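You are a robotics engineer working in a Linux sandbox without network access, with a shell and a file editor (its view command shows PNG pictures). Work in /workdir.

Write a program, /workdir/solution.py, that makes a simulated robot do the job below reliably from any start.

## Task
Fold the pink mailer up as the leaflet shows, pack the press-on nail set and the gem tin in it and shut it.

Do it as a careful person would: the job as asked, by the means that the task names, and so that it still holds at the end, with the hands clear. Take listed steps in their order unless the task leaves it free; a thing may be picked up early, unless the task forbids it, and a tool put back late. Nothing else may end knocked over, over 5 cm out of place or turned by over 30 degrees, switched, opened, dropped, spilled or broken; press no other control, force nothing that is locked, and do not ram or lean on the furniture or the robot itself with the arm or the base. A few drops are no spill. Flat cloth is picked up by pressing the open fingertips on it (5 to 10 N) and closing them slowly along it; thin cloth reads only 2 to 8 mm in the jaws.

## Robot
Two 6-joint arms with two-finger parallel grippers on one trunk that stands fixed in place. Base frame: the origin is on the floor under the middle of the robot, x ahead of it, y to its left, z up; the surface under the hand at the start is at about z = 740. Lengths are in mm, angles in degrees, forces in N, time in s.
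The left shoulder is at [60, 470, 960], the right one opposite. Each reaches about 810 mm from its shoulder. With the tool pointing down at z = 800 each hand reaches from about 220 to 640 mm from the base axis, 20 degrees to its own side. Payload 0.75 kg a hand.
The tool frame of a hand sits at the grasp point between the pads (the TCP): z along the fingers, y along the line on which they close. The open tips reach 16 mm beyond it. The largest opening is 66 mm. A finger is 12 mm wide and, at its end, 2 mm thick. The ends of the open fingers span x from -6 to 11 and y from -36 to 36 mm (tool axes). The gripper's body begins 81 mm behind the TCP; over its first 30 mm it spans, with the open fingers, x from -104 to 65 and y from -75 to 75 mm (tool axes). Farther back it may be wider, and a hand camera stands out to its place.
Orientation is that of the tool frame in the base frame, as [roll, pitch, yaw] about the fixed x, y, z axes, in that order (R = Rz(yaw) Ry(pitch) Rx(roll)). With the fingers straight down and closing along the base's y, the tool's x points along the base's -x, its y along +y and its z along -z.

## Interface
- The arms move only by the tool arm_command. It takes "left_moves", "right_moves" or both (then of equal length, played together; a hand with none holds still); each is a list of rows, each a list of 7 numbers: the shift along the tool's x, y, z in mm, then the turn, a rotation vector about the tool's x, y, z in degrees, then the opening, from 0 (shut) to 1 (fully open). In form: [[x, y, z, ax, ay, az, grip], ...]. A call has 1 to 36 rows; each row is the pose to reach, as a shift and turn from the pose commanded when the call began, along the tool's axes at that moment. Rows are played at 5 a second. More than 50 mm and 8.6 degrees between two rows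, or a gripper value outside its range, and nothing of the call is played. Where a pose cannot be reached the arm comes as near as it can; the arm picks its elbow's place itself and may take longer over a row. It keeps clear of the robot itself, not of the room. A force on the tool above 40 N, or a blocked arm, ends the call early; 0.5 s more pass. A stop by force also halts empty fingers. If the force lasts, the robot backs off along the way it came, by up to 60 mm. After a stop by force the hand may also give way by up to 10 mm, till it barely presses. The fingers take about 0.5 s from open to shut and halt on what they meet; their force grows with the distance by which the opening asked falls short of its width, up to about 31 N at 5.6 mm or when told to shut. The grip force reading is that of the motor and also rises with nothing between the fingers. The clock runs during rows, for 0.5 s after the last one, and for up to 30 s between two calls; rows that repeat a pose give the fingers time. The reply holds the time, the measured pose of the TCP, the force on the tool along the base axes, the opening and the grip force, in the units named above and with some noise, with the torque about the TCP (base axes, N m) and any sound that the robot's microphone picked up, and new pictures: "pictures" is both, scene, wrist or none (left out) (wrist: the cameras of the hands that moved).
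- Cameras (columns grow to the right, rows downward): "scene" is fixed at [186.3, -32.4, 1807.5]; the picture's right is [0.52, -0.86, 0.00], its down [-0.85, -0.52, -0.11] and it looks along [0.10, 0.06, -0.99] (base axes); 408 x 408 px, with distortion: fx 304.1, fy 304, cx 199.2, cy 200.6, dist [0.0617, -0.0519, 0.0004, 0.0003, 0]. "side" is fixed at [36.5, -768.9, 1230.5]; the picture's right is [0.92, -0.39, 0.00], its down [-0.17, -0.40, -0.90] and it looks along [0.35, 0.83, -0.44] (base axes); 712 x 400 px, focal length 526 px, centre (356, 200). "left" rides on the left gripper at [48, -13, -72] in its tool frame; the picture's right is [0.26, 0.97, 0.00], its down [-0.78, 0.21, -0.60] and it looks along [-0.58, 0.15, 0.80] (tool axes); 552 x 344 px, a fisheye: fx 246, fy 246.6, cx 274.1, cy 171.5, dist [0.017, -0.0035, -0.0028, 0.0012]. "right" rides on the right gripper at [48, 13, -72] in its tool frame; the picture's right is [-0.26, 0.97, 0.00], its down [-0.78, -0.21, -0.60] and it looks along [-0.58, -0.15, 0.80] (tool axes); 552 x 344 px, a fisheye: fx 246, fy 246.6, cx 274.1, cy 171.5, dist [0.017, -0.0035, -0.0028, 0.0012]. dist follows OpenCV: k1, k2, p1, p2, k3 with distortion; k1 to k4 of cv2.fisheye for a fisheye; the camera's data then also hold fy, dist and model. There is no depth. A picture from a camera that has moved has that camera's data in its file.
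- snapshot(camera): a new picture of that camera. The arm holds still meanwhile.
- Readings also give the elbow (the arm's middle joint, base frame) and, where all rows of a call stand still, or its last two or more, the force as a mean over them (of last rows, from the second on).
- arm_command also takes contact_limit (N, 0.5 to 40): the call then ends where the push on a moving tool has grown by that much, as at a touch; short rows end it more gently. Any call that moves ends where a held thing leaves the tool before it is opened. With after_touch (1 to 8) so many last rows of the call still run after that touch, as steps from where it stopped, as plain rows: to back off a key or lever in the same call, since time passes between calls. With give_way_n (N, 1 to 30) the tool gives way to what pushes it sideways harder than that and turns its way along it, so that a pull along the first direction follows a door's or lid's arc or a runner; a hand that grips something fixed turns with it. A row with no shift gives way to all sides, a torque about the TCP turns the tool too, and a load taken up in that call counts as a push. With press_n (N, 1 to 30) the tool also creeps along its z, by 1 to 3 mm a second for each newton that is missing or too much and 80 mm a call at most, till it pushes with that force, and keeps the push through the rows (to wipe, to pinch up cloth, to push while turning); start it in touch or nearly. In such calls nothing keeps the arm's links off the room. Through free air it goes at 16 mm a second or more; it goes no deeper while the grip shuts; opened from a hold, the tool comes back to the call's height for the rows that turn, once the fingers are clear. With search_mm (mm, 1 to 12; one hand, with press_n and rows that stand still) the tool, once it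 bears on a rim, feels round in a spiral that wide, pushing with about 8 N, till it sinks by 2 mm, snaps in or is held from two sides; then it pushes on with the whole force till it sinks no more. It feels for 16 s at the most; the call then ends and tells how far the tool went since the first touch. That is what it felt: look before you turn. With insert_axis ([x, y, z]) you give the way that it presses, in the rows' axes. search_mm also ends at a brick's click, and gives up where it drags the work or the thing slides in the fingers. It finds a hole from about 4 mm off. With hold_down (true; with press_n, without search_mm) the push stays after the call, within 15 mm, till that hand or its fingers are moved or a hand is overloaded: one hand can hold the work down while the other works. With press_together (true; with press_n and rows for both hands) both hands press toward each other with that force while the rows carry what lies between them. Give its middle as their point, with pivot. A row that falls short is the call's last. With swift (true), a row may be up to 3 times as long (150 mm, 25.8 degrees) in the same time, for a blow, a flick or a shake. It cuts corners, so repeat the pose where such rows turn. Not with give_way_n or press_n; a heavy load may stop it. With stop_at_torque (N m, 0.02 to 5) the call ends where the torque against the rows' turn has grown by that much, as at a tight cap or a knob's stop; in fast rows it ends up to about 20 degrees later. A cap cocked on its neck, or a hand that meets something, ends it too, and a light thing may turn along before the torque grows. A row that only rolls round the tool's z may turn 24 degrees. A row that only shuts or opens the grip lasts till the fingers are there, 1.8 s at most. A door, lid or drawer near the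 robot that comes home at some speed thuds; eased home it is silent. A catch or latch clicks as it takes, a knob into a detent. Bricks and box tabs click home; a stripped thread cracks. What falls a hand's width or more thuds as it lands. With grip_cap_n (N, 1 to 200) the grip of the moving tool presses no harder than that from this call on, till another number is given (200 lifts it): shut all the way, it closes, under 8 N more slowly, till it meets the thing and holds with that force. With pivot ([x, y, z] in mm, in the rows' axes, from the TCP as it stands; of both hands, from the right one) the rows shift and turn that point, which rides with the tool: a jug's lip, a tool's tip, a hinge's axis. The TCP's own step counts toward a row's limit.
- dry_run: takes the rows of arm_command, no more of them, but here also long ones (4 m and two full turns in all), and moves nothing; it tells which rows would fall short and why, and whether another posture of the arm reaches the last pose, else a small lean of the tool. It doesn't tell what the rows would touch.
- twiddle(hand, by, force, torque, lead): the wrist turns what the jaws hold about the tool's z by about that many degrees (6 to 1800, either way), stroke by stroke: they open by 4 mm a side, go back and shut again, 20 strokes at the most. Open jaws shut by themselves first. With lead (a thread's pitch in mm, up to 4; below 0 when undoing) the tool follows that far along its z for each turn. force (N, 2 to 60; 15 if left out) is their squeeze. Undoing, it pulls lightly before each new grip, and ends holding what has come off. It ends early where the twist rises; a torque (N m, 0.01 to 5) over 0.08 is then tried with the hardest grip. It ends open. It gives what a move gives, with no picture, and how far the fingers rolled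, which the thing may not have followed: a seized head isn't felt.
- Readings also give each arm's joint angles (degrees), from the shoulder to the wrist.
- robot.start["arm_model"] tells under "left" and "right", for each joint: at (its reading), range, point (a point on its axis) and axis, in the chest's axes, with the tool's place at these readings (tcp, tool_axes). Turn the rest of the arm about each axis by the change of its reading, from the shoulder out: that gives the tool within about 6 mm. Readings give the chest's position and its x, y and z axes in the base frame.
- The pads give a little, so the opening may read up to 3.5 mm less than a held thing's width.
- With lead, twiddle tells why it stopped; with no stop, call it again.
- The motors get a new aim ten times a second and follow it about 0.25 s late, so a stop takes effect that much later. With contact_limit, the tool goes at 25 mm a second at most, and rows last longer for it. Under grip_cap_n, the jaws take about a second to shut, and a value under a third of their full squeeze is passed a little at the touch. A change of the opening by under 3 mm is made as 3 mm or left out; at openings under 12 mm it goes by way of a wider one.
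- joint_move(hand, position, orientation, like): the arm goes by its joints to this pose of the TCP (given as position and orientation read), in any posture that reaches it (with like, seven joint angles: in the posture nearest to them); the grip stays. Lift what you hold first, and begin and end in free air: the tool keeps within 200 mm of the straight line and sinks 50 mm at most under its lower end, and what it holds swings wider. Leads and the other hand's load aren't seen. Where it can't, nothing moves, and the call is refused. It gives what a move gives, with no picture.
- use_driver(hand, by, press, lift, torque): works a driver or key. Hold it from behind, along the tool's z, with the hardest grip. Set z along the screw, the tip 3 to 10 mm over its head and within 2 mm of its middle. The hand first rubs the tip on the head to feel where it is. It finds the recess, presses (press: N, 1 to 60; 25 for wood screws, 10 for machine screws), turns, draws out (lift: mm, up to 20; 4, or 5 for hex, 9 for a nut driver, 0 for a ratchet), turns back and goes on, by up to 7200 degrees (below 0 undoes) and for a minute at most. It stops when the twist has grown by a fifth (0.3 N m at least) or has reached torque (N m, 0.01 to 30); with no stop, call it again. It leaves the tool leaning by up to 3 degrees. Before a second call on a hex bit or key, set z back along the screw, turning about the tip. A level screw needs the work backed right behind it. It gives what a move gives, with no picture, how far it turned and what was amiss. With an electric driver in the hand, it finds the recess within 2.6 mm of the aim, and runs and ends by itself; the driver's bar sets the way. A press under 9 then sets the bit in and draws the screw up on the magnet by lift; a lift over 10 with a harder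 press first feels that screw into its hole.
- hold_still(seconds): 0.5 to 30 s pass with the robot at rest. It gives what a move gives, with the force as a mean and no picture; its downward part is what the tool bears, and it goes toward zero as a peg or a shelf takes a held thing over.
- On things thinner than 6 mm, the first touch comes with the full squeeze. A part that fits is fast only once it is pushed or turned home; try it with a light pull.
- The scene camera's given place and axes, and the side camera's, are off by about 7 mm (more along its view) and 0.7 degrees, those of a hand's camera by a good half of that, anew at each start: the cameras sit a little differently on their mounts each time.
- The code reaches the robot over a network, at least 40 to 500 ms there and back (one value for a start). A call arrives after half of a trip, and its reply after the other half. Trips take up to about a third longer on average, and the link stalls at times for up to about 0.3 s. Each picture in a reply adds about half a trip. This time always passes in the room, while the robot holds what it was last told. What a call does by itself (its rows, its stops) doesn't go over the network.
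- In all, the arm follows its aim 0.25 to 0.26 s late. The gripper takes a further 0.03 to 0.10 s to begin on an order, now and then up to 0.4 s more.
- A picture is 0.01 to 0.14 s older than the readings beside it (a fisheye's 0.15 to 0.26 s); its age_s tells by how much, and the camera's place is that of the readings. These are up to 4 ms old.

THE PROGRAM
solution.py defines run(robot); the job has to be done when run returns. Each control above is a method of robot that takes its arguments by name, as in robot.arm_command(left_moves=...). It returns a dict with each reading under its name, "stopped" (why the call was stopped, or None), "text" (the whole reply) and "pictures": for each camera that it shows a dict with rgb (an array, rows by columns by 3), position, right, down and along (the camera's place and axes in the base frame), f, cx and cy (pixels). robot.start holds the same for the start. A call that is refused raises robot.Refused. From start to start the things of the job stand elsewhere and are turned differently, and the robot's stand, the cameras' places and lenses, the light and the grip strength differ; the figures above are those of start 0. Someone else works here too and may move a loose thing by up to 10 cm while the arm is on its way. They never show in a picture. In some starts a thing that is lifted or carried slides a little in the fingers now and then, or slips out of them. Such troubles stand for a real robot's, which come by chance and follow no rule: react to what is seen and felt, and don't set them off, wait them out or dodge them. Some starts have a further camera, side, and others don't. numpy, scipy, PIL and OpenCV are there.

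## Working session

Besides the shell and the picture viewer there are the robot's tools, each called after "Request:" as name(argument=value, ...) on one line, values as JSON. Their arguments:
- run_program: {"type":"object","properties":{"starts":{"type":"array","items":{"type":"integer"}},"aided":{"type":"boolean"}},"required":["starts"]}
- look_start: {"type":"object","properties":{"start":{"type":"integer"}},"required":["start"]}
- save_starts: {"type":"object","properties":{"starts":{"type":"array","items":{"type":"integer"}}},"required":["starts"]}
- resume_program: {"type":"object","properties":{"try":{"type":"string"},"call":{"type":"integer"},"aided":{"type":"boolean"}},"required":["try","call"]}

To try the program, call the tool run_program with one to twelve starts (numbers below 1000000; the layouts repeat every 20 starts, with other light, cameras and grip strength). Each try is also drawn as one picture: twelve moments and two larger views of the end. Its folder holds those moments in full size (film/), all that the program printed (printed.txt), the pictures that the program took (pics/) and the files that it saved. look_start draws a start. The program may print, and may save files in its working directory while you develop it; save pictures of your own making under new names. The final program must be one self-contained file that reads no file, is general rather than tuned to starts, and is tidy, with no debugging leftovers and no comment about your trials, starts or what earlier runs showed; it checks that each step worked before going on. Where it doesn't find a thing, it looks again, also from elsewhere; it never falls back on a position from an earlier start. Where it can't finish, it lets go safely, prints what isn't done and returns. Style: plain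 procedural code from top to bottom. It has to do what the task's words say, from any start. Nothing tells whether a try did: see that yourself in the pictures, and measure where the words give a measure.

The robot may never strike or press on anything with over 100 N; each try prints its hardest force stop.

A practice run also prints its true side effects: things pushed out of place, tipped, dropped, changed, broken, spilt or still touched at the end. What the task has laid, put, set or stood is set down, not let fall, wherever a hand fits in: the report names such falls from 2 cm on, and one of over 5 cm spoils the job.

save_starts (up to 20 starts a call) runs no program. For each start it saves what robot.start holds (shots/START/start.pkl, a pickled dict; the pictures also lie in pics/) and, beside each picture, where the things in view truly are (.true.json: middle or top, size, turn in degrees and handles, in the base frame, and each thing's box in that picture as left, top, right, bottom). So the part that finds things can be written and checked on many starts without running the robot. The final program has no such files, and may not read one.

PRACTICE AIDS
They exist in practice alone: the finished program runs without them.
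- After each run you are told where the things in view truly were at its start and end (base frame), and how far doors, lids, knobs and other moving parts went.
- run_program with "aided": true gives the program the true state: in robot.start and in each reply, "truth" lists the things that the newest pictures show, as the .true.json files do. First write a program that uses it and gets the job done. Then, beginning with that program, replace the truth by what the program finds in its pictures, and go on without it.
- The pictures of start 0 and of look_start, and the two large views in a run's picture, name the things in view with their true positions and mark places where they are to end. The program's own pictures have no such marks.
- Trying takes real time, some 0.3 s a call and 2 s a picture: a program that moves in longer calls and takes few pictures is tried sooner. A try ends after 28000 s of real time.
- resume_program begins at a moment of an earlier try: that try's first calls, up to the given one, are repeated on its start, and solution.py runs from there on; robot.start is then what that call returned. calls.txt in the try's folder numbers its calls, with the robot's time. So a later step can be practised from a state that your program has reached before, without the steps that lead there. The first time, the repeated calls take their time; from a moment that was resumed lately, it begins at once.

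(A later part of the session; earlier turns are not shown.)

```bash
cd /workdir && cat mail.py lib2.py lib3.py lib4.py lib5.py tail.py mk
```

```text
# panels: parent, hinge point, hinge axis (positive = folding up), outline in the flat blank
def mirror(pts): return [(x, -y) for x, y in pts]
def both(pts): return pts + mirror(pts[::-1])
PANELS = {'floor': (None, None, None, both([(-51.5, 87), (51.5, 87)])),
          'front': ('floor', (-51.5, 0), (0, 1, 0), both([(-102, 3), (-111, 13), (-111, 84), (-51.5, 84)])),
          'back': ('floor', (51.5, 0), (0, -1, 0), both([(51.5, 84), (110.7, 84)])),
          'lid': ('back', (110.7, 0), (0, -1, 0), both([(110.7, 77), (210, 77)])),
          'tuck': ('lid', (210, 0), (0, -1, 0), both([(210, 72.5), (243, 72.5), (254, 69), (260.5, 60), (263, 50)]))}
for s in (1, -1):
    for name, parent, y, pts in (
            ('fear', 'front', 85, [(-55, 85), (-107.5, 85), (-107.5, 108), (-93, 133), (-55, 133)]),
            ('bear', 'back', 85, [(55, 85), (107.5, 85), (107.5, 108), (93, 133), (55, 133)]),
            ('outer', 'floor', 88.3, [(-52.5, 88.3), (52.5, 88.3), (52.5, 147.2), (-52.5, 147.2)]),
            ('top', ('outer', s), 147.2, [(-50, 147.2), (50, 147.2), (50, 154.1), (-50, 154.1)]),
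            ('inner', ('top', s), 154.1, [(-48.5, 154.1), (48.5, 154.1), (45.5, 212), (-45.5, 212)]),
            ('wing', 'lid', 77, [(112, 77), (113, 82), (123.5, 103), (133, 112.5), (151, 125.3), (160, 127.5), (184.5, 127.5), (201, 82), (202, 77)])):
        PANELS[name, s] = (parent, (0, s * y), (s, 0, 0), pts if s > 0 else mirror(pts))
def panel(name, A):
    """rotation and shift that take a panel from the flat blank to its place at the fold angles A"""
    parent, at, axis, _ = PANELS[name]
    if parent is None: return np.eye(3), np.zeros(3)
    R0, t0 = panel(parent, A); R = rv(A.get(name, 0) * V(*axis)); c = V(*at, 1.5)
    return R0 @ R, R0 @ (c - R @ c) + t0
def on(name, A, p):
    R, t = panel(name, A); return R @ V(*p) + t
def qof(h, a): return joints_for(h, a['p'] - a['R'] @ V(4, 0, 18), a['R'])
def shifted(w, d, **kw): return dict(w, p=w['p'] + S['M'][0] @ V(*d), F=np.zeros(3), n=None, **kw)
def backed(w, d, **kw): return dict(w, p=w['p'] - w['R'][:, 2] * d, F=np.zeros(3), n=None, **kw)
def pushing(w, F, n=None): return dict(w, F=S['M'][0] @ V(*F), n=n)
def swing(h, a, b):
    """from a to b with the joints turning evenly"""
    qa, qb = qof(h, a), qof(h, b); n = int(np.ceil(abs(qb - qa).max() / 12)) + 1; out = []
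    for u in np.arange(1, n + 1) / n:
        p, R = true_of(h, qa + (qb - qa) * u); p = p + R @ V(4, 0, 18); p[2] = max(p[2], min(a['p'][2], b['p'][2]))
        out.append(dict(b, p=p, R=R, g=a['g'] + (b['g'] - a['g']) * u, F=np.zeros(3), n=None))
    return out
def over(h, w, z=90):
    a = S['aim'][h]; a1 = shifted(a, (0, 0, max(0, 740 + z - a['p'][2]))); b1 = shifted(w, (0, 0, max(0, 740 + z - w['p'][2])))
    return [a1] + swing(h, a1, b1) + [w]
def hold(h, x, y, az, tilt=30, F=14, z=60, spin=0):
    w = W((x, y, 3), tilted(az, tilt, spin), 0)
    go(**{h: over(h, shifted(w, (0, 0, 15)), z)}, step=40, astep=8)
    go(**{h: [w, pushing(w, (0, 0, -F))]}, step=15)
def sync():
    look('scene'); m = S['T']['pink mailer']; setM(m['centre'][0], m['centre'][1], m['yaw'] + 90)
def fork(wall, s, a, t, az=0, u=36, w=10, g=0.1, flip=1, n0=0):
    ear = (wall[0] + 'ear', s); k = 1 if wall == 'back' else -1
    z = tilted(-90 * s + s * az, t)[:, 2]; d = panel(wall, {wall: a})[0].T @ -z
    A = {wall: a, ear: np.degrees(np.arctan2(d[2], s * d[1]))}; n = panel(ear, A)[0][:, 2] * -s * flip
    return W(on(ear, A, (k * (51.5 + u), s * (85 + w), 1.5 + n0)), np.c_[np.cross(n, z), n, z], g), A
def lift_edge(h, x, s, hinge, r, top, t=15, F=8, spin=0, tag=''):
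    R = tilted(-90 * s, t, spin); f = s if spin == 0 else -s
    def arc(a, r, F): c, sn = cs(a); return W((x, s * (hinge + r * c), 1 + r * sn), R, 1, f, F=(0, -s * F * c, -F * sn))
    go(**{h: over(h, W((x, s * (hinge + r + 12), 15), R, 1, f), 50)}, step=40, astep=8)
    go(**{h: [W((x, s * (hinge + r + 12), 1), R, 1, f, F=(0, 0, -3)), W((x, s * (hinge + r), 1), R, 1, f, F=(0, 0, -3)), W((x, s * (hinge + r), 1), R, 1, f, F=(0, -s * F, -1))]}, step=6)
    go(**{h: [arc(a, r, F) for a in range(5, top + 1, 5)]}, step=5); look(h); st(tag + ' lifted', [h])
    go(**{h: [arc(top, r, 0), arc(top - 10, r + 15, 0)]}, step=10); look(h); st(tag + ' left', [h])
def shove(wall, s, a, t, az, spin, u=42, L=14, gap=0):
    """shut fingers behind the wall, their flank on its side edge"""
    k = 1 if wall == 'back' else -1
    R = tilted(-s * (90 + az), t, -s * spin); Rw, tw = panel(wall, {wall: a}); d = Rw.T @ -R[:, 2]
    m = unit(V(0, 0, -1) + d * d[2]); p = V(k * (51.5 + u), s * 85, 0) - d * L + m * (4.5 + 0.4 * L + gap)
    if p[2] > -5 - gap: p[2] = -5 - gap
    return W(Rw @ p + tw, R, 0)
def drag(x,y):
    RL=tilted(-90,20,0); RR=tilted(90,20,0)
    go(left=[W((20,75,25),RL,0)],right=[W((20,-75,25),RR,0)])
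    go(left=[W((20,75,3),RL,0,F=(0,0,-4))],right=[W((20,-75,3),RR,0,F=(0,0,-4))],step=15)
    setM(x,y,0)
    go(left=[W((20,75,3),RL,0,F=(0,0,-4))],right=[W((20,-75,3),RR,0,F=(0,0,-4))],step=8)
    go(left=[W((20,75,40),RL,0)],right=[W((20,-75,40),RR,0)],step=15); sync(); st('dragged')
def lift(h, name, edge, R, f, top, F=8, A={}, z=50):
    """edge: point on the free edge of a flat flap"""
    _, at, axis, _ = PANELS[name]; out = np.cross((0, 0, 1), axis)
    def arc(a, r=0, F=0, dn=0):
        Rp, t = panel(name, {**A, name: a}); return W(Rp @ (V(*edge, 1) + out * r) + t, R, 1, f, F=-F * Rp @ out - V(0, 0, dn))
    go(**{h: over(h, shifted(arc(0, 12), (0, 0, 14)), z)}, step=40, astep=8)
    go(**{h: [arc(0, 12, 0, 3), arc(0, 0, 0, 3), arc(0, 0, F, 1)]}, step=6)
    go(**{h: [arc(a, 0, F) for a in range(5, top + 1, 5)]}, step=5); look(h); st(str(name) + ' lifted', [h])
    go(**{h: [arc(top), arc(top - 10, 15)]}, step=10); look(h); st(str(name) + ' left', [h])
def other(h): return 'left' if h == 'right' else 'right'
def lift(h, name, edge, R, f, top, F=9, A={}, z=50, dbg=0, up=0):
    """edge: point on the free edge of a flat flap"""
    _, at, axis, _ = PANELS[name]; out = np.cross(axis, (0, 0, 1)) * -1; o = other(h); H = S['aim'][o]
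    def arc(a, r=0, F=0, dn=0):
        Rp, t = panel(name, {**A, name: a}); return W(Rp @ (V(*edge, 1) + out * r) + t, R, 1, f, F=-F * Rp @ out + (up * Rp[:, 2] if a and F else 0) - V(0, 0, dn))
    def both(ws, **kw):
        ws = [dict(w, n=1) for w in steps(h, ws, kw.pop('step'), 6)]
        go(**{h: ws, o: [dict(H, F=H['F'] - 0.7 * w['F'] * V(1, 1, 0), n=1) for w in ws]})
    go(**{h: over(h, shifted(arc(0, 12), (0, 0, 14)), z)}, step=40, astep=8)
    go(**{h: [arc(0, 12, 0, 5), arc(0, 0, 0, 5)]}, step=6)
    if dbg: look(h, 'scene'); st('edge', [h])
    both([arc(0, 0, F, 3)], step=6)
    if dbg: look(h, 'scene'); st('push', [h])
    for part in ((2, 5), (10, 15), range(20, top + 1, 5)) if dbg else ([2, *range(5, top + 1, 5)],):
        both([arc(a, 0, F) for a in part], step=5); look(h, 'scene'); st(str(name) + ' lifted', [h])
    both([arc(top), arc(top - 10, 15)], step=10); look(h, 'scene'); st(str(name) + ' left', [h])
def under(wall, a, y=None, g=1):
    k = 1 if wall == 'back' else -1
    Rw, t = panel(wall, {wall: a}); p = V(k * 96, -(y or np.interp(a, [0, 10, 30], [92, 88, 76])), np.interp(a, [0, 10, 30, 90, 150], [3, 1, -8, -7, -6]))
    return W(Rw @ p + t, tilted(90, 55), g, -1, F=Rw[:, 2] * 3 * (a > 0))
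def calm(w): return dict(w, F=np.zeros(3))
def fork(wall, a, g=0.1, F=3.7, u=40, w=10, t=47):
    ear = (wall[0] + 'ear', -1); k = 1 if wall == 'back' else -1
    z = tilted(90, t)[:, 2]; Rw = panel(wall, {wall: a})[0]; d = Rw.T @ -z
    A = {wall: a, ear: np.degrees(np.arctan2(d[2], -d[1]))}; n = panel(ear, A)[0][:, 2]
    return W(on(ear, A, (k * (51.5 + u), -85 - w, 1.5)), np.c_[np.cross(n, z), n, z], g, F=Rw[:, 2] * F * (a > 0))
def pry(wall, top):
    k = 1 if wall == 'back' else -1; R = fork(wall, 0)['R']
    go(right=[W((k * 91, -150, 18), R, 0.7, -1), W((k * 91, -142, 4), R, 0.7, -1), W((k * 91, -102, 4), R, 0.7, -1), dict(fork(wall, 0), n=4)], step=10); look('right', 'side'); st('fork', ['right'])
    last = 0
    for a in (25, top):
        go(right=[fork(wall, b) for b in np.linspace(last, a, 6)[1:]]); look('side', 'scene'); st('a%d %.1f %.1f' % (a, S['r']['right_opening'], S['r']['right_finger_force']), ['right']); last = a
    go(right=[calm(fork(wall, top, 0.4)), calm(fork(wall, top * 0.45, 0.5))]); look('side', 'scene'); st('open', ['right'])
def fork(wall, a, gap=None, F=1, deep=None):
    """outer finger behind the wall where the flap hangs on it, inner finger before the flap"""
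    k, u, y = (1, 115, -77) if wall == 'back' else (-1, 42, -85)
    t = np.interp(a, [0, 50, 120, 160], [47, 50, 48, 42])
    gap = gap or np.interp(a, [0, 30, 110, 150], [9, 13, 13, 20])
    deep = np.interp(a, [0, 20, 60, 120], [-8, 3, 8, 10]) if deep is None else deep
    z = tilted(90, t)[:, 2]; Rw, tw = panel(wall, {wall: a})
    n = panel(wall, {wall: min(a, 50 + a * 0.5)})[0][:, 2]; n = unit(n - z * (n @ z))
    p = Rw @ V(k * (51.5 + u), y, 0) + tw; d = z * deep
    if a > 90: d = d - Rw[:, 2] * (d @ Rw[:, 2])
    return W(p + d, np.c_[np.cross(n, z), n, z], gap / 66, -1, F=Rw[:, 2] * F * 160 / u * min(1, a / 10))
def sweep(wall, a, b, **kw): return [fork(wall, c, **kw) for c in np.linspace(a, b, int(abs(b - a) / 6) + 2)[1:]]
def enter(wall):
    x, y = (166, -77) if wall == 'back' else (-93, -85); R = fork(wall, 0)['R']
    go(right=over('right', W((x, y - 65, 18), R, 0.7, -1), 50), step=40, astep=8)
    go(right=[W((x, y - 57, 4), R, 0.7, -1), W((x, y - 17, 4), R, 0.7, -1), dict(fork(wall, 0), n=4)], step=10); look('right'); st('fork', ['right'])
def see(tag, *cams): look(*(cams or ('right', 'scene'))); st(tag, ['right'])
def lift(h, name, edge, R, f, top, F=9, A={}, z=50):
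    _, at, axis, _ = PANELS[name]; out = np.cross(axis, (0, 0, 1)) * -1; o = other(h); H = S['aim'][o]
    def arc(a, r=0, F=0, dn=0):
        Rp, t = panel(name, {**A, name: a}); return W(Rp @ (V(*edge, 1) + out * r) + t, R, 1, f, F=-F * Rp @ out - V(0, 0, dn))
    def both(ws, step):
        ws = [dict(w, n=1) for w in steps(h, ws, step, 6)]
        go(**{h: ws, o: [dict(H, F=H['F'] - 0.7 * w['F'] * V(1, 1, 0), n=1) for w in ws]})
    go(**{h: over(h, shifted(arc(0, 12), (0, 0, 14)), z)}, step=40, astep=8)
    go(**{h: [arc(0, 12, 0, 5), arc(0, 0, 0, 5)]}, step=6)
    both([arc(0, 0, F, 3)], 6)
    both([arc(a, 0, F) for a in [2, *range(5, top + 1, 5)]], 5); look(h, 'scene'); st(str(name) + ' lifted', [h])
    both([arc(top), arc(top - 10, 15)], 10); look(h, 'scene'); st(str(name) + ' left', [h])
def fork(wall, a, gap=None, F=None, deep=None):
    """outer finger behind the wall where the ear hangs on it, inner finger before the ear"""
    k, u, flip = (1, 36, -1) if wall == 'back' else (-1, 42, 1)
    t = np.interp(a, [0, 50, 120, 160], [46, 56, 56, 50] if k > 0 else [46, 50, 48, 45])
    gap = gap or np.interp(a, [0, 112, 125], [6.5, 6.5, 35])
    deep = np.interp(a, [0, 30, 70, 112, 125], [-8, -6, 3, 3, 10]) if deep is None else deep
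    F = np.interp(a, [0, 10, 110, 130, 160], [0, 1.5, 2, 5, 7]) if F is None else F
    z = tilted(90, t)[:, 2]; Rw, tw = panel(wall, {wall: a})
    n = panel(wall, {wall: np.interp(a, [0, 10, 80, 112, 160], [0, 28, 98, 118, 105])})[0][:, 2]; n = unit(n - z * (n @ z))
    p = Rw @ V(k * (51.5 + u), -85, 0) + tw; d = z * deep
    if a > 90: d = d - Rw[:, 2] * (d @ Rw[:, 2])
    y = n * flip
    return W(p + d, np.c_[np.cross(y, z), y, z], gap / 66, -flip, F=Rw[:, 2] * F)
def enter(wall):
    x = 87 if wall == 'back' else -93; w = fork(wall, 0); R, f = w['R'], w['f']
    go(right=over('right', W((x, -150, 18), R, 0.6, f), 100), step=40, astep=8)
    go(right=[W((x, -142, 4), R, 0.6, f), W((x, -102, 4), R, 0.6, f), dict(w, n=4)], step=10); look('right'); st('fork', ['right'])
def hold(h, x, y, az, tilt=30, F=14, z=60, spin=0, g=0):
    w = W((x, y, 3), tilted(az, tilt, spin), g)
    go(**{h: over(h, shifted(w, (0, 0, 15)), z)}, step=40, astep=8)
    go(**{h: [w, pushing(w, (0, 0, -F))]}, step=15)
def tk(a, y=-60, F=0.9, gap=0): return W(on('tuck', {'back': a}, (222, y, -10 - gap)), tilted(np.interp(a, [50, 160], [88, 105]), 62, 90), 0, F=panel('back', {'back': a})[0][:, 2] * F)
def tk(a, y=-60, F=0.9, gap=0): return W(on('tuck', {'back': a}, (222, y, np.interp(a, [50, 90, 130], [-14, -9, -4]) - gap)), tilted(np.interp(a, [50, 160], [88, 105]), 62, 90), 0, F=panel('back', {'back': a})[0][:, 2] * F)
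def fork(wall, a, gap=None, F=None, deep=None):
    """outer finger behind the wall where the ear hangs on it, inner finger before the ear"""
    k, u, flip = (1, 36, 1) if wall == 'back' else (-1, 42, 1)
    t = np.interp(a, [0, 50, 120, 160], [46, 57, 57, 50] if k > 0 else [46, 50, 48, 45])
    gap = gap or np.interp(a, [0, 112, 128], [7, 7, 35])
    deep = np.interp(a, [0, 30, 70, 112, 125], [-8, -4, 4, 4, 10]) if deep is None else deep
    F = np.interp(a, [0, 10, 110, 130, 160], [0, 2, 3, 5, 8]) if F is None else F
    z = tilted(90 + k * np.interp(a, [60, 90, 115, 130], [0, 8, 8, 0]), t)[:, 2]; Rw, tw = panel(wall, {wall: a})
    n = panel(wall, {wall: np.interp(a, [0, 10, 80, 112, 160], [0, 22, 90, 115, 105])})[0][:, 2]; n = unit(n - z * (n @ z))
    p = Rw @ V(k * (51.5 + u), -85, 0) + tw; d = z * deep
    if a > 90: d = d - Rw[:, 2] * (d @ Rw[:, 2])
    y = n * flip
    return W(p + d, np.c_[np.cross(y, z), y, z], gap / 66, -flip, F=Rw[:, 2] * F)
def hold(h, x, y, R, F=14, z=60, g=0):
    w = W((x, y, 4), R, g)
    go(**{h: over(h, shifted(w, (0, 0, 15)), z)}, step=40, astep=8)
    go(**{h: [w, pushing(w, (0, 0, -F))]}, step=15)
def fork(wall, a, gap=None, F=None, deep=None, az=0, n0=0):
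    """outer finger behind the wall where the ear hangs on it, inner finger before the ear"""
    k, u = (1, 37) if wall == 'back' else (-1, 42)
    t = np.interp(a, [0, 50, 120, 160], [46, 57, 57, 50] if k > 0 else [46, 50, 48, 45])
    gap = gap or np.interp(a, [0, 30, 112, 128], [10, 13, 13, 35])
    deep = np.interp(a, [0, 20, 60, 120], [-8, 2, 7, 10]) if deep is None else deep
    F = np.interp(a, [0, 10, 110, 130, 160], [0, 4.5, 4.5, 6, 9]) if F is None else F
    z = tilted(90 + k * az, t)[:, 2]; Rw, tw = panel(wall, {wall: a})
    n = panel(wall, {wall: min(a, 105)})[0][:, 2]; n = unit(n - z * (n @ z))
    p = Rw @ V(k * (51.5 + u), -85, -n0) + tw; d = z * deep
    if d @ Rw[:, 2] > 0: d = d - Rw[:, 2] * (d @ Rw[:, 2])
    return W(p + d, np.c_[np.cross(n, z), n, z], gap / 66, -1, F=Rw[:, 2] * F)
def flatten(wall, a):
    go(right=[fork(wall, a, az=6), dict(fork(wall, a, az=12, gap=4.5, deep=2), n=4), dict(fork(wall, a, az=12, gap=4.5, deep=2), n=3)]); see('flat %.1f %.1f' % (S['r']['right_opening'], S['r']['right_finger_force']), 'side', 'right')
    go(right=[dict(fork(wall, a, az=8, gap=14), n=2)])
def flatten(wall, a):
    go(right=[fork(wall, a, az=4, deep=-3), dict(fork(wall, a, az=10, gap=5.5, deep=-5), n=4), dict(fork(wall, a, az=10, gap=5.5, deep=-5), n=2)]); see('flat %.1f %.1f' % (S['r']['right_opening'], S['r']['right_finger_force']), 'side', 'right')
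< truncated lines 201-226 >
... * F - Rp[:, 1] * s * P)
def against(h, ws, step=6, k=0.7):
    o = other(h); H = S['aim'][o]; ws = [dict(w, n=1) for w in steps(h, ws, step, 6)]
    return go(**{h: ws, o: [dict(H, F=H['F'] * V(0, 0, 1) - k * w['F'] * V(1, 1, 0), n=1) for w in ws]})
def hem(h, b, r=38):
    w = flap(h, 90, b, r, 0, 0, -1, n=-np.interp(b, [90, 150], [1, 0])); MR, Mt = S['M']; p = MR.T @ (w['p'] - Mt)
    t = np.interp(b, [90, 130, 175], [18, 12, 0]); gap = (90 - side(h) * p[1]) / cs(t)[0]
    return W(p, hemR(h, t), gap / 66, -SG[h], F=(0, 0, -1))
def flap(h, a, b, r, t, g, f, F=0, P=0, n=0, x=0, back=12):
    """a fingertip on the outside of the inner wall, r from its hinge"""
    s = side(h); A = sideA(h, a, b); Rp = panel(('inner', s), A)[0]
    return W(on(('inner', s), A, (x, s * (154.1 + r), n)), hemR(h, t, back), g, f * SG[h], F=Rp[:, 2] * F - Rp[:, 1] * s * P)
def lift_side(h, x=20, P=5.5, top=42):
    def e(a, r=58, P=0, n=1): return flap(h, a, 0, r, 15, 1, 1, 0, P, n, x, 0)
    go(**{h: over(h, shifted(e(0, 66), (0, 0, 15)), 90)}, step=40, astep=8)
    go(**{h: [dict(e(0, 66), F=V(0, 0, -3))]}, step=5); st('down', [h]); z0 = tip(h)[2] - 0.5
    against(h, [e(0, 66, 0, z0), e(0, 58, 0, z0), dict(e(0, 58, P, z0), n=4), dict(e(0, 58, P, z0), n=2)] + [e(a, 57, P, z0) for a in (0.7, 1.5, 3, 6, *range(10, top + 1, 4))], 10); st('lifted', [h])
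    against(h, [e(top, 57), e(top - 8, 75)], 10); see('left', h=h)
def lift_side(h, x=20, P=6.3, top=42):
    s = side(h)
    def e(z, out=0, P=0):
        c = np.sqrt(123 ** 2 - z * z); return W((x, s * (89 + out + c), z), lean(h, 90, 8, 180), 1, SG[h], F=V(0, -s * c, -z * 0.6) / 123 * P)
    go(**{h: over(h, e(15, 7), 90)}, step=40, astep=8)
    go(**{h: [e(-1, 7)]}, step=4); z0 = tip(h)[2]
    against(h, [dict(e(z0 - 0.5, 0, P), n=5), dict(e(z0 + 4.5, 0, P), n=12), dict(e(22, 0, P), n=5)] + [e(z, 0, P) for z in range(30, 81, 10)], 7); see('lifted', h, h=h)
def ear(h, wall, a, e, gap=0, F=1.1, r=35, u=22):
    s = side(h); k = 1 if wall == 'back' else -1; name = (wall[0] + 'ear', s); A = {wall: a, name: e}
    R = lean(h, np.interp(e, [0, 60, 150], [100, 85, 66]), np.interp(e, [60, 150], [45, 42]), 180) if k > 0 else lean(h, np.interp(e, [0, 60, 150], [96, 98, 100]), 45, 90)
    return W(on(name, A, (k * (51.5 + u), s * (85 + r), -np.interp(e, [0, 60], [9, 5]) - gap)), R, 0, F=panel(name, A)[0][:, 2] * F)
def fold_ear(h, wall, top=146):
    a = ang(wall + ' wall')
    go(**{h: over(h, ear(h, wall, a, 0, 12, 0, 70, 26), 90)}, step=40, astep=8)
    go(**{h: [ear(h, wall, a, 0, 12, 0, u=26)]}, step=15); last = 0
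    for e in (90, top):
        go(**{h: [ear(h, wall, a + 6 * min(b / 90, 1), b, u=np.interp(b, [80, top], [26, 15])) for b in np.linspace(last, e, 8)[1:]]}); see('%s ear %d' % (wall, e), 'scene', h=h); last = e
    go(**{h: [ear(h, wall, a + 6, b, F=0, u=np.interp(b, [80, top], [8, 15])) for b in range(top - 10, 60, -15)]}); go(**{h: [backed(S['aim'][h], 60)]}); see('left', 'scene', h=h)
def roller(h, x, y, z, gap, F=0, t=50, L=25, spin=-90):
    R = lean(h, 90, t, spin); d = V(5 + 0.286 * L, 0, -L) if R[2, 0] < 0 else V(-5 - 0.49 * L, 0, -L)
    return W(V(x, side(h) * y, z) - R @ d, R, gap / 66, F=(0, 0, -F))
def roller(h, x, y, z, gap, F=0, t=58, L=20, spin=90):
    R = lean(h, np.interp(gap, [10, 50], [80, 90]), t, spin); d = V(5 + 0.286 * L, 0, -L) if R[2, 0] < 0 else V(-5 - 0.49 * L, 0, -L)
    return W(V(x, side(h) * y, z) - R @ d, R, gap / 66, F=(0, 0, -F))
def fwall(h, a, r=59.5, P=0, F=0, z=0, y=25):
    Rw, t = panel('front', {'front': a})
    return W(Rw @ V(-51.5 - r, side(h) * y, 1) + t + V(0, 0, z), Ry(-np.interp(a, [50, 140], [5, 12])) @ lean(h, 90, np.interp(a, [50, 100], [0, 10]), -90), np.interp(a, [110, 140], [1, 0.5]), -SG[h], F=Rw @ V(P, 0, F))
def bwall(h, a, r=0, P=0, F=0, z=0):
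    Rw, t = panel('back', {'back': a}); n = V(0.94, 0.34 * side(h), 0); k = np.degrees(np.arctan(0.36 * max(0, cs(a)[0])))
    p = V(193, 104 * side(h), 1) + (n * r if r > 0 else V(r, 0, 0))
    return W(Rw @ p + t + V(0, 0, z), tilted(90 * SG[h], np.interp(a, [30, 90], [0, 15])) @ lean(h, 180 - k, 6, 90 - k), 1, -SG[h], F=Rw @ (V(0, 0, F) - P * n))
def fwall(h, a, r=59.5, P=0, F=0, z=0):
    Rw, t = panel('front', {'front': a})
    return W(Rw @ V(-51.5 - r, side(h) * np.interp(a, [50, 110], [26, 45]), 1) + t + V(0, 0, z), Ry(-np.interp(a, [50, 140], [5, 10])) @ lean(h, 90, np.interp(a, [40, 110], [0, 22]), -90), np.interp(a, [110, 140], [1, 0.6]), -SG[h], F=Rw @ V(P, -side(h) * 0.15 * P, F))
def bwall(h, a, r=0, P=0, F=0, z=0):
    Rw, t = panel('back', {'back': a}); n = V(0.94, 0.34 * side(h), 0); k = np.degrees(np.arctan(0.36 * max(0, cs(a)[0])))
    p = V(193, 104 * side(h), 1) + (n * r if r > 0 else V(r, 0, 0))
    return W(Rw @ p + t + V(0, 0, z), Rx(SG[h] * np.interp(a, [30, 90], [0, 18])) @ lean(h, 180 - k, 6, 90 - k), 1, -SG[h], F=Rw @ (V(0, 0, F) - P * n))
def drag(x, y, a=0):
    def at(z, F=0): return {h: [W((20, 75 * side(h), z), lean(h, 90, 20), 0, F=(0, 0, -F))] for h in HANDS}
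    go(**at(25)); go(**at(3, 4), step=15); setM(x, y, a); go(**at(3, 4), step=8); go(**at(40), step=15); sync(); st('dragged')
def pick_edge(h, e, P, z=60):
    """e(a, out, P, dz): the fingertip at the edge"""
    go(**{h: over(h, e(0, 7, 0, 14), z)}, step=40, astep=8)
    go(**{h: [e(0, 7, 0, -2)]}, step=4); z0 = tip(h)[2] - 1
    against(h, [dict(e(0, 0, P, z0 - 0.5), n=6), dict(e(0, 0, P, z0 + 4.5), n=12)]); return z0
def hinged(x0, a, p):
    """point p of the blank turned by a about the cross crease at x0 (positive lifts the lid's end)"""
    c = V(x0, 0, 1.5); return Ry(-a) @ (V(*p) - c) + c
def lever(h, a, out=0, P=0, dz=0, U=0):
    return W(hinged(51.5, -a, (-111 - out, side(h) * 30, 1)) + V(0, 0, dz), Ry(-9) @ lean(h, 90, 0, -90), 1, -SG[h], F=Ry(a) @ V(P, 0, U))
def wing(h, b, a=0, gap=0, F=0, y=112, t=55):
    """shut fingers under the lid's wing; b: back crease, a: front crease"""
    p = hinged(-51.5, a, on('lid', {'back': b}, (170, side(h) * y, -np.interp(a + b, [30, 90], [20, 8]) - gap)))
    return W(p, lean(h, 90, t, 90), 0, F=Ry(-a - b) @ V(0, 0, F))
def fpush(h, a, r=44, P=0, F=0, y=None):
    Rw, t = panel('front', {'front': a})
    p = Rw @ V(-111, side(h) * (y or np.interp(a, [50, 110], [30, 45])), 0) + t; T = np.interp(a, [50, 140], [12, 10])
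    d = (59.5 - r) * (V(cs(T)[1], 0, -cs(T)[0]) if a < 90 - T else Rw[:, 0])
    return W(p + d, Ry(-T) @ lean(h, 90, np.interp(a, [40, 110], [0, 22]), -90), np.interp(a, [110, 140], [1, 0.6]), -SG[h], F=Rw @ V(P, 0, F))
def unhold(h, out=(0, 0, 0), up=60):
    a = S['aim'][h]; go(**{h: [dict(shifted(a, (0, 0, 0)), n=4), shifted(a, (0, 0, 15)), shifted(a, V(0, 0, up) + out)]}, step=20)
def away(h, x=0, y=200, z=120, tilt=20):
    go(**{h: over(h, W((x, side(h) * y, z), lean(h, 90, tilt), 0), z)}, step=45, astep=8)
def pick_edge(h, e, P, U, z=60):
    """e(out, P, dz, U): the fingertip at the edge"""
    go(**{h: over(h, e(7, 0, 14, 0), z)}, step=40, astep=8)
    go(**{h: [e(7, 0, -3, 0)]}, step=4); z0 = tip(h)[2] - 1; log('down', tip(h))
    against(h, [dict(e(0, P, z0 - 2, 0), n=6, stuck=1)], k=0.5); log('edge', tip(h))
    against(h, [dict(e(0, P, z0 + 4, U), n=9)], k=0.5); log('up', tip(h)); return z0
def hold(h, x, y, R, F=14, z=60, g=0, above=15):
    w = W((x, y, 4), R, g)
    go(**{h: over(h, shifted(w, (0, 0, above)), z)}, step=40, astep=8)
    go(**{h: [w, pushing(w, (0, 0, -F))]}, step=10)
def fpush(h, a, r=44, P=0, F=0, out=0):
    Rw, t = panel('front', {'front': a})
    p = Rw @ V(-111, side(h) * np.interp(a, [50, 110], [30, 45]), 0) + t; T = np.interp(a, [50, 140], [12, 10])
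    d = (59.5 - r) * (V(cs(T)[1], 0, -cs(T)[0]) if a < 90 - T else Rw[:, 0])
    return W(p + d - V(out, 0, 0), Ry(-T) @ lean(h, 90, np.interp(a, [40, 110], [0, 22]), -90), np.interp(a, [110, 140], [1, 0.6]), -SG[h], F=Rw @ V(P, 0, F))
def tk(h, b, a=0, gap=0, F=0, u=170, t=None):
    """shut fingers behind the lid, u from the back crease; b: back crease, a: front crease"""
    c = a + b; t = t or np.interp(c, [20, 60, 100, 135], [57, 62, 62, 30])
    p = hinged(-51.5, a, on('lid', {'back': b}, (51.5 + u, side(h) * np.interp(c, [100, 130], [58, 50]), np.interp(c, [10, 50, 90, 120, 135], [-24, -16, -10, -5, -1]) - gap)))
    return W(p, lean(h, np.interp(c, [50, 120], [90, 102]), t, 90), 0, F=Ry(-c) @ V(0, 0, F))
def ear(h, wall, a, e, gap=0, F=1.1, r=35, u=24):
    s = side(h); k = 1 if wall == 'back' else -1; name = (wall[0] + 'ear', s); A = {wall: a, name: e}
    if k > 0: R = lean(h, np.interp(e, [0, 60, 165], [100, 85, 60]), np.interp(e, [60, 165], [45, 38]), 180)
    else: R = lean(h, np.interp(e, [0, 60, 165], [96, 98, 110]), np.interp(e, [-20, 40, 120, 165], [22, 40, 45, 35]), 90)
    return W(on(name, A, (k * (51.5 + u), s * (85 + r), -np.interp(e, [-40, 0, 60, 110], [22, 10, 5, 3]) - gap)), R, 0, F=panel(name, A)[0][:, 2] * F)
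def ear(h, wall, a, e, gap=0, F=1.1):
    s = side(h); k = 1 if wall == 'back' else -1; name = (wall[0] + 'ear', s); A = {wall: a, name: e}; E = [-40, -15, 0, 30, 60, 90, 120, 165]
    if k > 0: R = lean(h, np.interp(e, [0, 60, 165], [100, 86, 72]), 57, 180); r = np.interp(e, [0, 60], [26, 36]); d = np.interp(e, E, [46, 22, 13, 7, 5, 3, 4, 5]); u = 30
    else: R = lean(h, np.interp(e, [0, 60], [95, 90]), 21, 180); r = np.interp(e, [-40, 0, 60, 120], [32, 27, 33, 38]); d = np.interp(e, E, [25, 17, 14, 13, 9, 6, 11, 14]); u = 28
    return W(on(name, A, (k * (51.5 + u), s * (85 + r), -d - gap)), R, 0, F=panel(name, A)[0][:, 2] * F)
def fold_ear(h, wall, top=165):
    a = ang(wall + ' wall'); e0 = max(-40, ang('%s %s ear' % (h, wall))); w = ear(h, wall, a, e0, 8, 0)
    go(**{h: over(h, backed(w, 45), 90)}, step=40, astep=8); go(**{h: [w]}, step=15); last = e0
    for e in (30, 110, top):
        go(**{h: [ear(h, wall, a, b) for b in np.linspace(last, e, 8)[1:]]}); see('%s ear %d' % (wall, e), 'scene', h=h); last = e
    look('side', h)
    go(**{h: [ear(h, wall, a, b, F=0) for b in range(top - 10, 70, -15)]}); go(**{h: [backed(S['aim'][h], 60)]}); see('left', 'scene', h=h)
def flap_hold(h): hold(h, -22, side(h) * 136, lean(h, 90, 42, 0), F=22, z=100); sync(); st('hold')
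def ear(h, wall, a, e, gap=0, F=1.1):
    s = side(h); k = 1 if wall == 'back' else -1; name = (wall[0] + 'ear', s); A = {wall: a, name: e}; E = [-40, -15, 0, 30, 60, 90, 120, 165]
    r = np.interp(e, [0, 60], [26, 37])
    if k > 0: R = lean(h, np.interp(e, [0, 60, 165], [100, 86, 72]), 57, 180); d = np.interp(e, E, [46, 22, 13, 7, 5, 3, 4, 5])
    else: R = lean(h, np.interp(e, [0, 60, 120, 165], [102, 96, 95, 106]), np.interp(e, [-40, 0], [48, 55]), 180); d = np.interp(e, E, [38, 23, 17, 8, 6, 3, 5, 5]); r = np.interp(e, [-40, 0, 60], [34, 28, 37])
    return W(on(name, A, (k * (51.5 + 28), s * (85 + r), -d - gap)), R, 0, F=panel(name, A)[0][:, 2] * F)
def hemR(h, t): return Ry(-15) @ lean(h, 90, t, 180)
def floor_hold(h, F=20): hold(h, -12, side(h) * 30, hemR(h, 20), F=F, z=110); sync(); st('hold')
def sflap(h, a, out=0, P=0, dz=0, U=0):
    """the outer pad on the free edge of the side flap"""
    s = side(h); c, n = cs(a); r = 123.7 + out
    return W((-24, s * (88.3 + r * c), 1 + r * n + dz), lean(h, 90, 9, 180), 1, SG[h], F=V(0, -s * c, -n) * P + V(0, -s * n, c) * U)
def raise_flap(h, a, F=1):
    """shut fingers behind the side flap, their flank on its free edge"""
    s = side(h); c, n = cs(a); t = np.interp(a, [20, 60, 90], [30, 24, 15]); L = np.interp(a, [15, 40], [14, 22]); R = hemR(h, t)
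    m = V(0, s * cs(t)[0], -cs(t)[1])
    return W(V(-8, s * (88.3 + 124 * c), 124 * n) + V(0, -s * cs(t)[1], -cs(t)[0]) * L + m * (4 + 0.375 * L), R, 0, F=V(0, -s * n, c) * F)
def hem(h, b, r=40, gap=None, F=1.5):
    """the inner fingertip on the inner wall, folded by b in all"""
    s = side(h); A = {('outer', s): 91, ('top', s): min(b, 88), ('inner', s): b - min(b, 88)}
    p = on(('inner', s), A, (-8, s * (154.1 + r), -np.interp(b, [0, 40, 90, 130], [12, 6, 1, 0]))); t = np.interp(b, [0, 60, 110, 170], [15, 5, 5, 0])
    gap = gap or (np.interp(b, [0, 60], [0, 50]) if b < 60 else min(66, 90 - s * p[1] + np.interp(b, [90, 130, 170], [10, 4, 0])))
    return W(p, hemR(h, t), gap / 66, -SG[h], F=panel(('inner', s), A)[0][:, 2] * F * (b < 130))
def hemR(h, t): return Ry(-10) @ lean(h, 90, t, 180)
def floor_hold(h, F=20): hold(h, 2, side(h) * 30, hemR(h, 20), F=F, z=110); sync(); st('hold')
def sflap(h, a, out=0, P=0, dz=0, U=0, deep=0, g=1):
    """the outer pad on the free edge of the side flap"""
    s = side(h); c, n = cs(a); r = 123.7 + out
    return W((np.interp(a, [40, 80], [-24, -12]), s * (88.3 + r * c - 0.16 * deep), 1 + r * n + dz - deep), Ry(-np.interp(a, [30, 70], [0, 10])) @ lean(h, 90, 9, 180), g, SG[h], F=V(0, -s * c, -n) * P + V(0, -s * n, c) * U)
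def raise_flap(h, a, F=1, out=0):
    """shut fingers behind the side flap, their flank on its free edge"""
    s = side(h); c, n = cs(a); t = 12; L = 24; m = V(0, s * cs(t)[0], -cs(t)[1])
    return W(V(-2, s * (88.3 + 124 * c), 124 * n) + V(0, -s * cs(t)[1], -cs(t)[0]) * L + m * (4 + 0.375 * L + out), hemR(h, t), 0, F=V(0, -s * n, c) * F)
def hem(h, b, r=36, gap=None, F=1.5):
    """the inner fingertip on the inner wall, folded by b in all"""
    s = side(h); A = {('outer', s): 91, ('top', s): min(b, 88), ('inner', s): b - min(b, 88)}
    p = on(('inner', s), A, (-2, s * (154.1 + r), -np.interp(b, [0, 40, 90, 130], [7, 3, 1, 0]))); t = np.interp(b, [0, 60, 110, 170], [12, 5, 5, 0])
    gap = gap or (np.interp(b, [0, 60], [0, 50]) if b < 60 else min(66, 90 - s * p[1] + np.interp(b, [90, 130, 170], [10, 4, 0])))
    return W(p, hemR(h, t), gap / 66, -SG[h], F=panel(('inner', s), A)[0][:, 2] * F * (b < 130))
def roller(h, z, gap, F=0, t=61, L=16):
    R = lean(h, 90, t, 90); d = V(5 + 0.286 * L, 0, -L)
    return W(V(0, side(h) * 85, z) - R @ d, R, gap / 66, F=(0, 0, -F))
def floor_hold(h, F=20): hold(h, 0, side(h) * 28, hemR(h, 17), F=F, z=120); sync(); st('hold')
def roller(h, z, gap, F=0, t=61, L=15):
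    R = lean(h, 82, t, 82); d = V(5 + 0.286 * L, 0, -L)
    return W(V(0, side(h) * 85, z) - R @ d, R, gap / 66, F=(0, 0, -F))
def lift_flap(h):
    P = 8; z0 = pick_edge(h, lambda out, P, dz, U: sflap(h, 0, out, P, dz, U), P, 1, 90)
    against(h, [sflap(h, a, 0, P, z0, 1) for a in range(4, 43, 3)], 9, k=0.5); see('lifted', h, h=h)
    against(h, [sflap(h, 36, 0, 3), sflap(h, 28), sflap(h, 20, 6), sflap(h, 13, 10, deep=16, g=0.75)], 12, k=0.5); see('left', h, h=h)
    against(h, [sflap(h, a, 0, U=1.2, deep=16, g=0.75) for a in range(13, 86, 6)], 15, k=0.5); see('raised', h, 'scene', h=h)
    go(**{h: [sflap(h, a, deep=16, g=0.75) for a in (75, 60, 45)] + [sflap(h, 42, 10, deep=0, g=0.75), sflap(h, 42, 10, deep=-40, g=0.75)]}); see('rest', h, h=h)
def run(robot):
    import traceback
    try: main(robot)
    except Exception: log(traceback.format_exc())
    dump()
#!/bin/sh
cat lib0.py mail.py lib2.py lib3.py lib4.py lib5.py $1 tail.py > solution.py
```

```bash
cd /workdir && cat lib3.py | tail -20; echo ------; cat lib4.py | head -12; echo -----; for f in e27 e29 e30 e31 e32 e33; do echo "## $f"; cat $f.py; done
```

```text
    go(right=[dict(fork(wall, a, az=8, gap=14), n=2)])
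def side(h): return -SG[h]
def lean(h, az, tilt, spin=0): return tilted(SG[h] * az, tilt, SG[h] * spin)
def ear(h, wall, a, e, gap=0, F=1.1, r=35):
    s = side(h); k = 1 if wall == 'back' else -1; name = (wall[0] + 'ear', s); A = {wall: a, name: e}
    az = np.interp(e, [0, 60, 150], [100, 85, 55] if k > 0 else [80, 90, 105])
    return W(on(name, A, (k * (51.5 + 22), s * (85 + r), -np.interp(e, [0, 60], [9, 5]) - gap)), lean(h, az, 45, 180), 0, F=panel(name, A)[0][:, 2] * F)
def ear(h, wall, a, e, gap=0, F=1.1, r=35):
    s = side(h); k = 1 if wall == 'back' else -1; name = (wall[0] + 'ear', s); A = {wall: a, name: e}
    R = lean(h, np.interp(e, [0, 60, 150], [100, 85, 62]), np.interp(e, [60, 150], [45, 38]), 180) if k > 0 else lean(h, np.interp(e, [0, 60, 150], [80, 90, 100]), 45, 90)
    return W(on(name, A, (k * (51.5 + 22), s * (85 + r), -np.interp(e, [0, 60], [9, 5]) - gap)), R, 0, F=panel(name, A)[0][:, 2] * F)
def ang(n): return S['T']['pink mailer ' + n]['now']
def see(tag, *cams, h='right'): look(*(cams or (h, 'scene'))); st(tag, [h])
def fold_ear(h, wall, top=152):
    a = ang(wall + ' wall')
    go(**{h: over(h, ear(h, wall, a, 0, 12, 0, 70), 90)}, step=40, astep=8)
    go(**{h: [ear(h, wall, a, 0, 12, 0)]}, step=15); last = 0
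    for e in (60, 110, top):
        go(**{h: [ear(h, wall, a, b) for b in np.linspace(last, e, 6)[1:]]}); see('%s ear %d' % (wall, e), h, 'scene', h=h); last = e
    go(**{h: [ear(h, wall, a, b, F=0) for b in range(top - 10, 60, -15)]}); go(**{h: [backed(S['aim'][h], 60)]}); see('left', h, 'scene', h=h)
------
def hemR(h, t, back=12): return Ry(-back) @ lean(h, 90, t, 180)
def sideA(h, a, b): s = side(h); return {('outer', s): a, ('top', s): min(b, 80 + (b - 80) * 0.1), ('inner', s): b - min(b, 80 + (b - 80) * 0.1)}
def flap(h, a, b, r, t, g, f, F=0, P=0, n=0, x=0):
    """a fingertip on the outside of the inner wall, r from its hinge"""
    s = side(h); A = sideA(h, a, b); Rp = panel(('inner', s), A)[0]
    return W(on(('inner', s), A, (x, s * (154.1 + r), n)), hemR(h, t), g, f * SG[h], F=Rp[:, 2] * F - Rp[:, 1] * s * P)
def against(h, ws, step=6, k=0.7):
    o = other(h); H = S['aim'][o]; ws = [dict(w, n=1) for w in steps(h, ws, step, 6)]
    return go(**{h: ws, o: [dict(H, F=H['F'] * V(0, 0, 1) - k * w['F'] * V(1, 1, 0), n=1) for w in ws]})
def hem(h, b, r=38):
    w = flap(h, 90, b, r, 0, 0, -1, n=-np.interp(b, [90, 150], [1, 0])); MR, Mt = S['M']; p = MR.T @ (w['p'] - Mt)
    t = np.interp(b, [90, 130, 175], [18, 12, 0]); gap = (90 - side(h) * p[1]) / cs(t)[0]
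-----
## e27
def main(robot):
    init(robot,(32,39)); h='left'; P=10
    z0=pick_edge(h,lambda out,P,dz,U: lever(h,0,out,P,dz,U),P,1.5,30)
    against(h,[lever(h,a,0,P,z0,1.5) for a in range(3,30,2)],9,k=0.5); see('l29',h=h)
    against(h,[lever(h,a,0,P,z0,1.5) for a in range(32,51,3)],9,k=0.5); see('l50',h,'side',h=h)
    against(h,[lever(h,44,0,4),lever(h,36,0,2),lever(h,28,0),lever(h,22,20)],12,k=0.5); see('left',h=h)
    unhold('right',(0,-120,40)); sync(); st('free')
    b=ang('back wall')
    if b<10: return
    hold('left',-78,30,lean('left',90,25,180),F=20); st('hold'); h='right'
    go(right=over(h,wing(h,b,y=165,gap=4),70),step=40,astep=8); go(right=[wing(h,b,gap=4)],step=15); see('under')
    go(right=[wing(h,b,a,F=1) for a in range(4,49,4)],step=20); see('w48',h,'scene','side')
    go(right=[wing(h,b,a) for a in range(40,-1,-8)],step=25); see('back'); go(right=[wing(h,b,y=165)]); unhold('left',(0,60,20)); sync(); st('free')
## e29
def main(robot):
    init(robot,(34,72)); h='left'
    hold('right',15,-32,lean('right',90,30,0),F=22,z=110,above=30); sync(); st('hold')
    go(left=over(h,fpush(h,10,52,out=14),70),step=40,astep=8); see('at',h,h=h)
    against(h,[dict(fpush(h,10,52,6,1),n=5)]+[fpush(h,a,np.interp(a,[30,60],[52,46]),np.interp(a,[25,55],[6,0]),3) for a in range(14,91,4)],6,k=0.5); see('f90',h=h)
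    against(h,[fpush(h,a,46,0,3.5) for a in range(98,147,8)]+[fpush(h,146,46,0,4)],6,k=0.5); see('f146',h,'scene','side',h=h)
    against(h,[fpush(h,152,46,0,8)],6,k=0.5); see('f152',h,h=h)
    against(h,[fpush(h,a,46) for a in range(136,60,-10)]+[fpush(h,62,46,out=10)],15); see('rest',h=h)
    unhold('right',(0,-120,40)); b=ang('back wall')
    hold('left',-8,30,Ry(-8)@lean('left',90,22,180),F=20,z=110); sync(); st('hold'); h='right'
    go(right=over(h,wing(h,b,y=165,gap=4),70),step=40,astep=8); go(right=[wing(h,b,gap=4)],step=15)
    go(right=[wing(h,a,F=1.3) for a in np.linspace(b,104,16)],step=20); see('w104',h,'scene','side')
    go(right=[wing(h,a) for a in range(96,39,-8)],step=25); see('back')
## e30
def main(robot):
    init(robot,(35,87)); h='left'
    against(h,[fpush(h,158,48,0,9)],6,k=0.5); see('f158',h,h=h)
    against(h,[fpush(h,164,48,0,10)],6,k=0.5); see('f164',h,'side',h=h)
    against(h,[fpush(h,a,46) for a in range(146,70,-10)]+[fpush(h,72,46,out=10)],15); see('rest',h,'side',h=h)
    unhold('right',(0,-120,40)); b=ang('back wall')
    hold('left',-8,30,Ry(-8)@lean('left',90,22,180),F=20,z=110); sync(); st('hold'); h='right'
    w=tk(h,b,gap=4); go(right=over(h,shifted(w,(0,-85,0)),70),step=40,astep=8); go(right=[w],step=15)
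    go(right=[tk(h,a,F=1) for a in np.linspace(b,106,16)],step=20); see('w104',h,'scene','side')
    go(right=[tk(h,a) for a in range(96,39,-8)],step=25); see('back')
    unhold('left',(0,0,40)); hold('left',-22,134,lean('left',90,35,0),F=22,z=100); sync(); st('hold')
    go(right=[tk(h,a,F=1) for a in np.linspace(ang('back wall'),110,10)],step=20); see('b110')
    go(right=[tk(h,b,F=160/u,u=u) for b,u in ((120,160),(128,120),(134,80),(138,56))],step=15); see('b138',h,'scene','side')
    for b,F in ((148,6),(156,8),(163,10)):
        go(right=[tk(h,b,F=F,u=52)],step=6); see('b%d'%b)
    look('side'); go(right=[tk(h,b,u=u) for b,u in ((150,52),(138,60),(128,120),(118,160),(100,170),(70,170))],step=25); see('rest',h,'scene','side')
## e31
def main(robot):
    init(robot,(36,109)); h='right'
    unhold('left',(0,0,40)); flap_hold('left')
    go(right=[tk(h,a,F=1) for a in np.linspace(ang('back wall'),110,10)],step=20); see('b110')
    go(right=[tk(h,b,F=160/u,u=u) for b,u in ((120,160),(128,120),(134,85),(138,68))],step=15); see('b138',h,'scene')
    for b,F in ((146,9),(153,12),(160,13)):
        w=tk(h,b,F=F,u=64); go(right=[dict(w,F=w['F']+V(-2,0,0))],step=6); see('b%d'%b)
    look('side'); go(right=[tk(h,b,u=u) for b,u in ((150,64),(138,68),(128,120),(118,160),(100,170),(75,170))],step=25); go(right=[backed(S['aim'][h],100)]); see('rest',h,'scene','side')
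    fold_ear(h,'back'); fold_ear(h,'front')
## e32
def main(robot):
    init(robot,(37,148)); h='right'
    fold_ear(h,'front')
    unhold('left',(0,0,60)); flap_hold('right'); h='left'
    fold_ear(h,'back'); fold_ear(h,'front')
## e33
def main(robot):
    init(robot,(38,192)); h='left'; o='right'
    unhold(o,(0,0,80)); floor_hold(o); lift_flap(h)
    unhold(o,(0,0,0),130); sync(); st('free')
    go(right=over(o,roller(o,80,66),120),step=40,astep=8); go(right=[roller(o,60,66)],step=10); see('over',o,'side')
    go(right=[dict(roller(o,57,60,6),n=4),dict(roller(o,53,46,10),n=5),dict(roller(o,50,36,12),n=5)]); see('rolled',o,'side','scene'); sync()
    go(left=over(h,raise_flap(h,45,0,10),130)); go(left=[raise_flap(h,a) for a in range(45,92,9)]); see('a90',h,'side',h=h)
    for part in ((10,20,30,40,50,60),(75,90,100,110,120,130),(140,150,160,170)):
        go(left=[hem(h,b) for b in part],step=10); see('b%d'%part[-1],h,'scene',h=h)
    go(left=[dict(hem(h,179,gap=9),n=5),dict(hem(h,179,gap=6),n=4)]); see('pinch %.1f %.1f'%(S['r']['left_opening'],S['r']['left_finger_force']),h,'scene','side',h=h)
```

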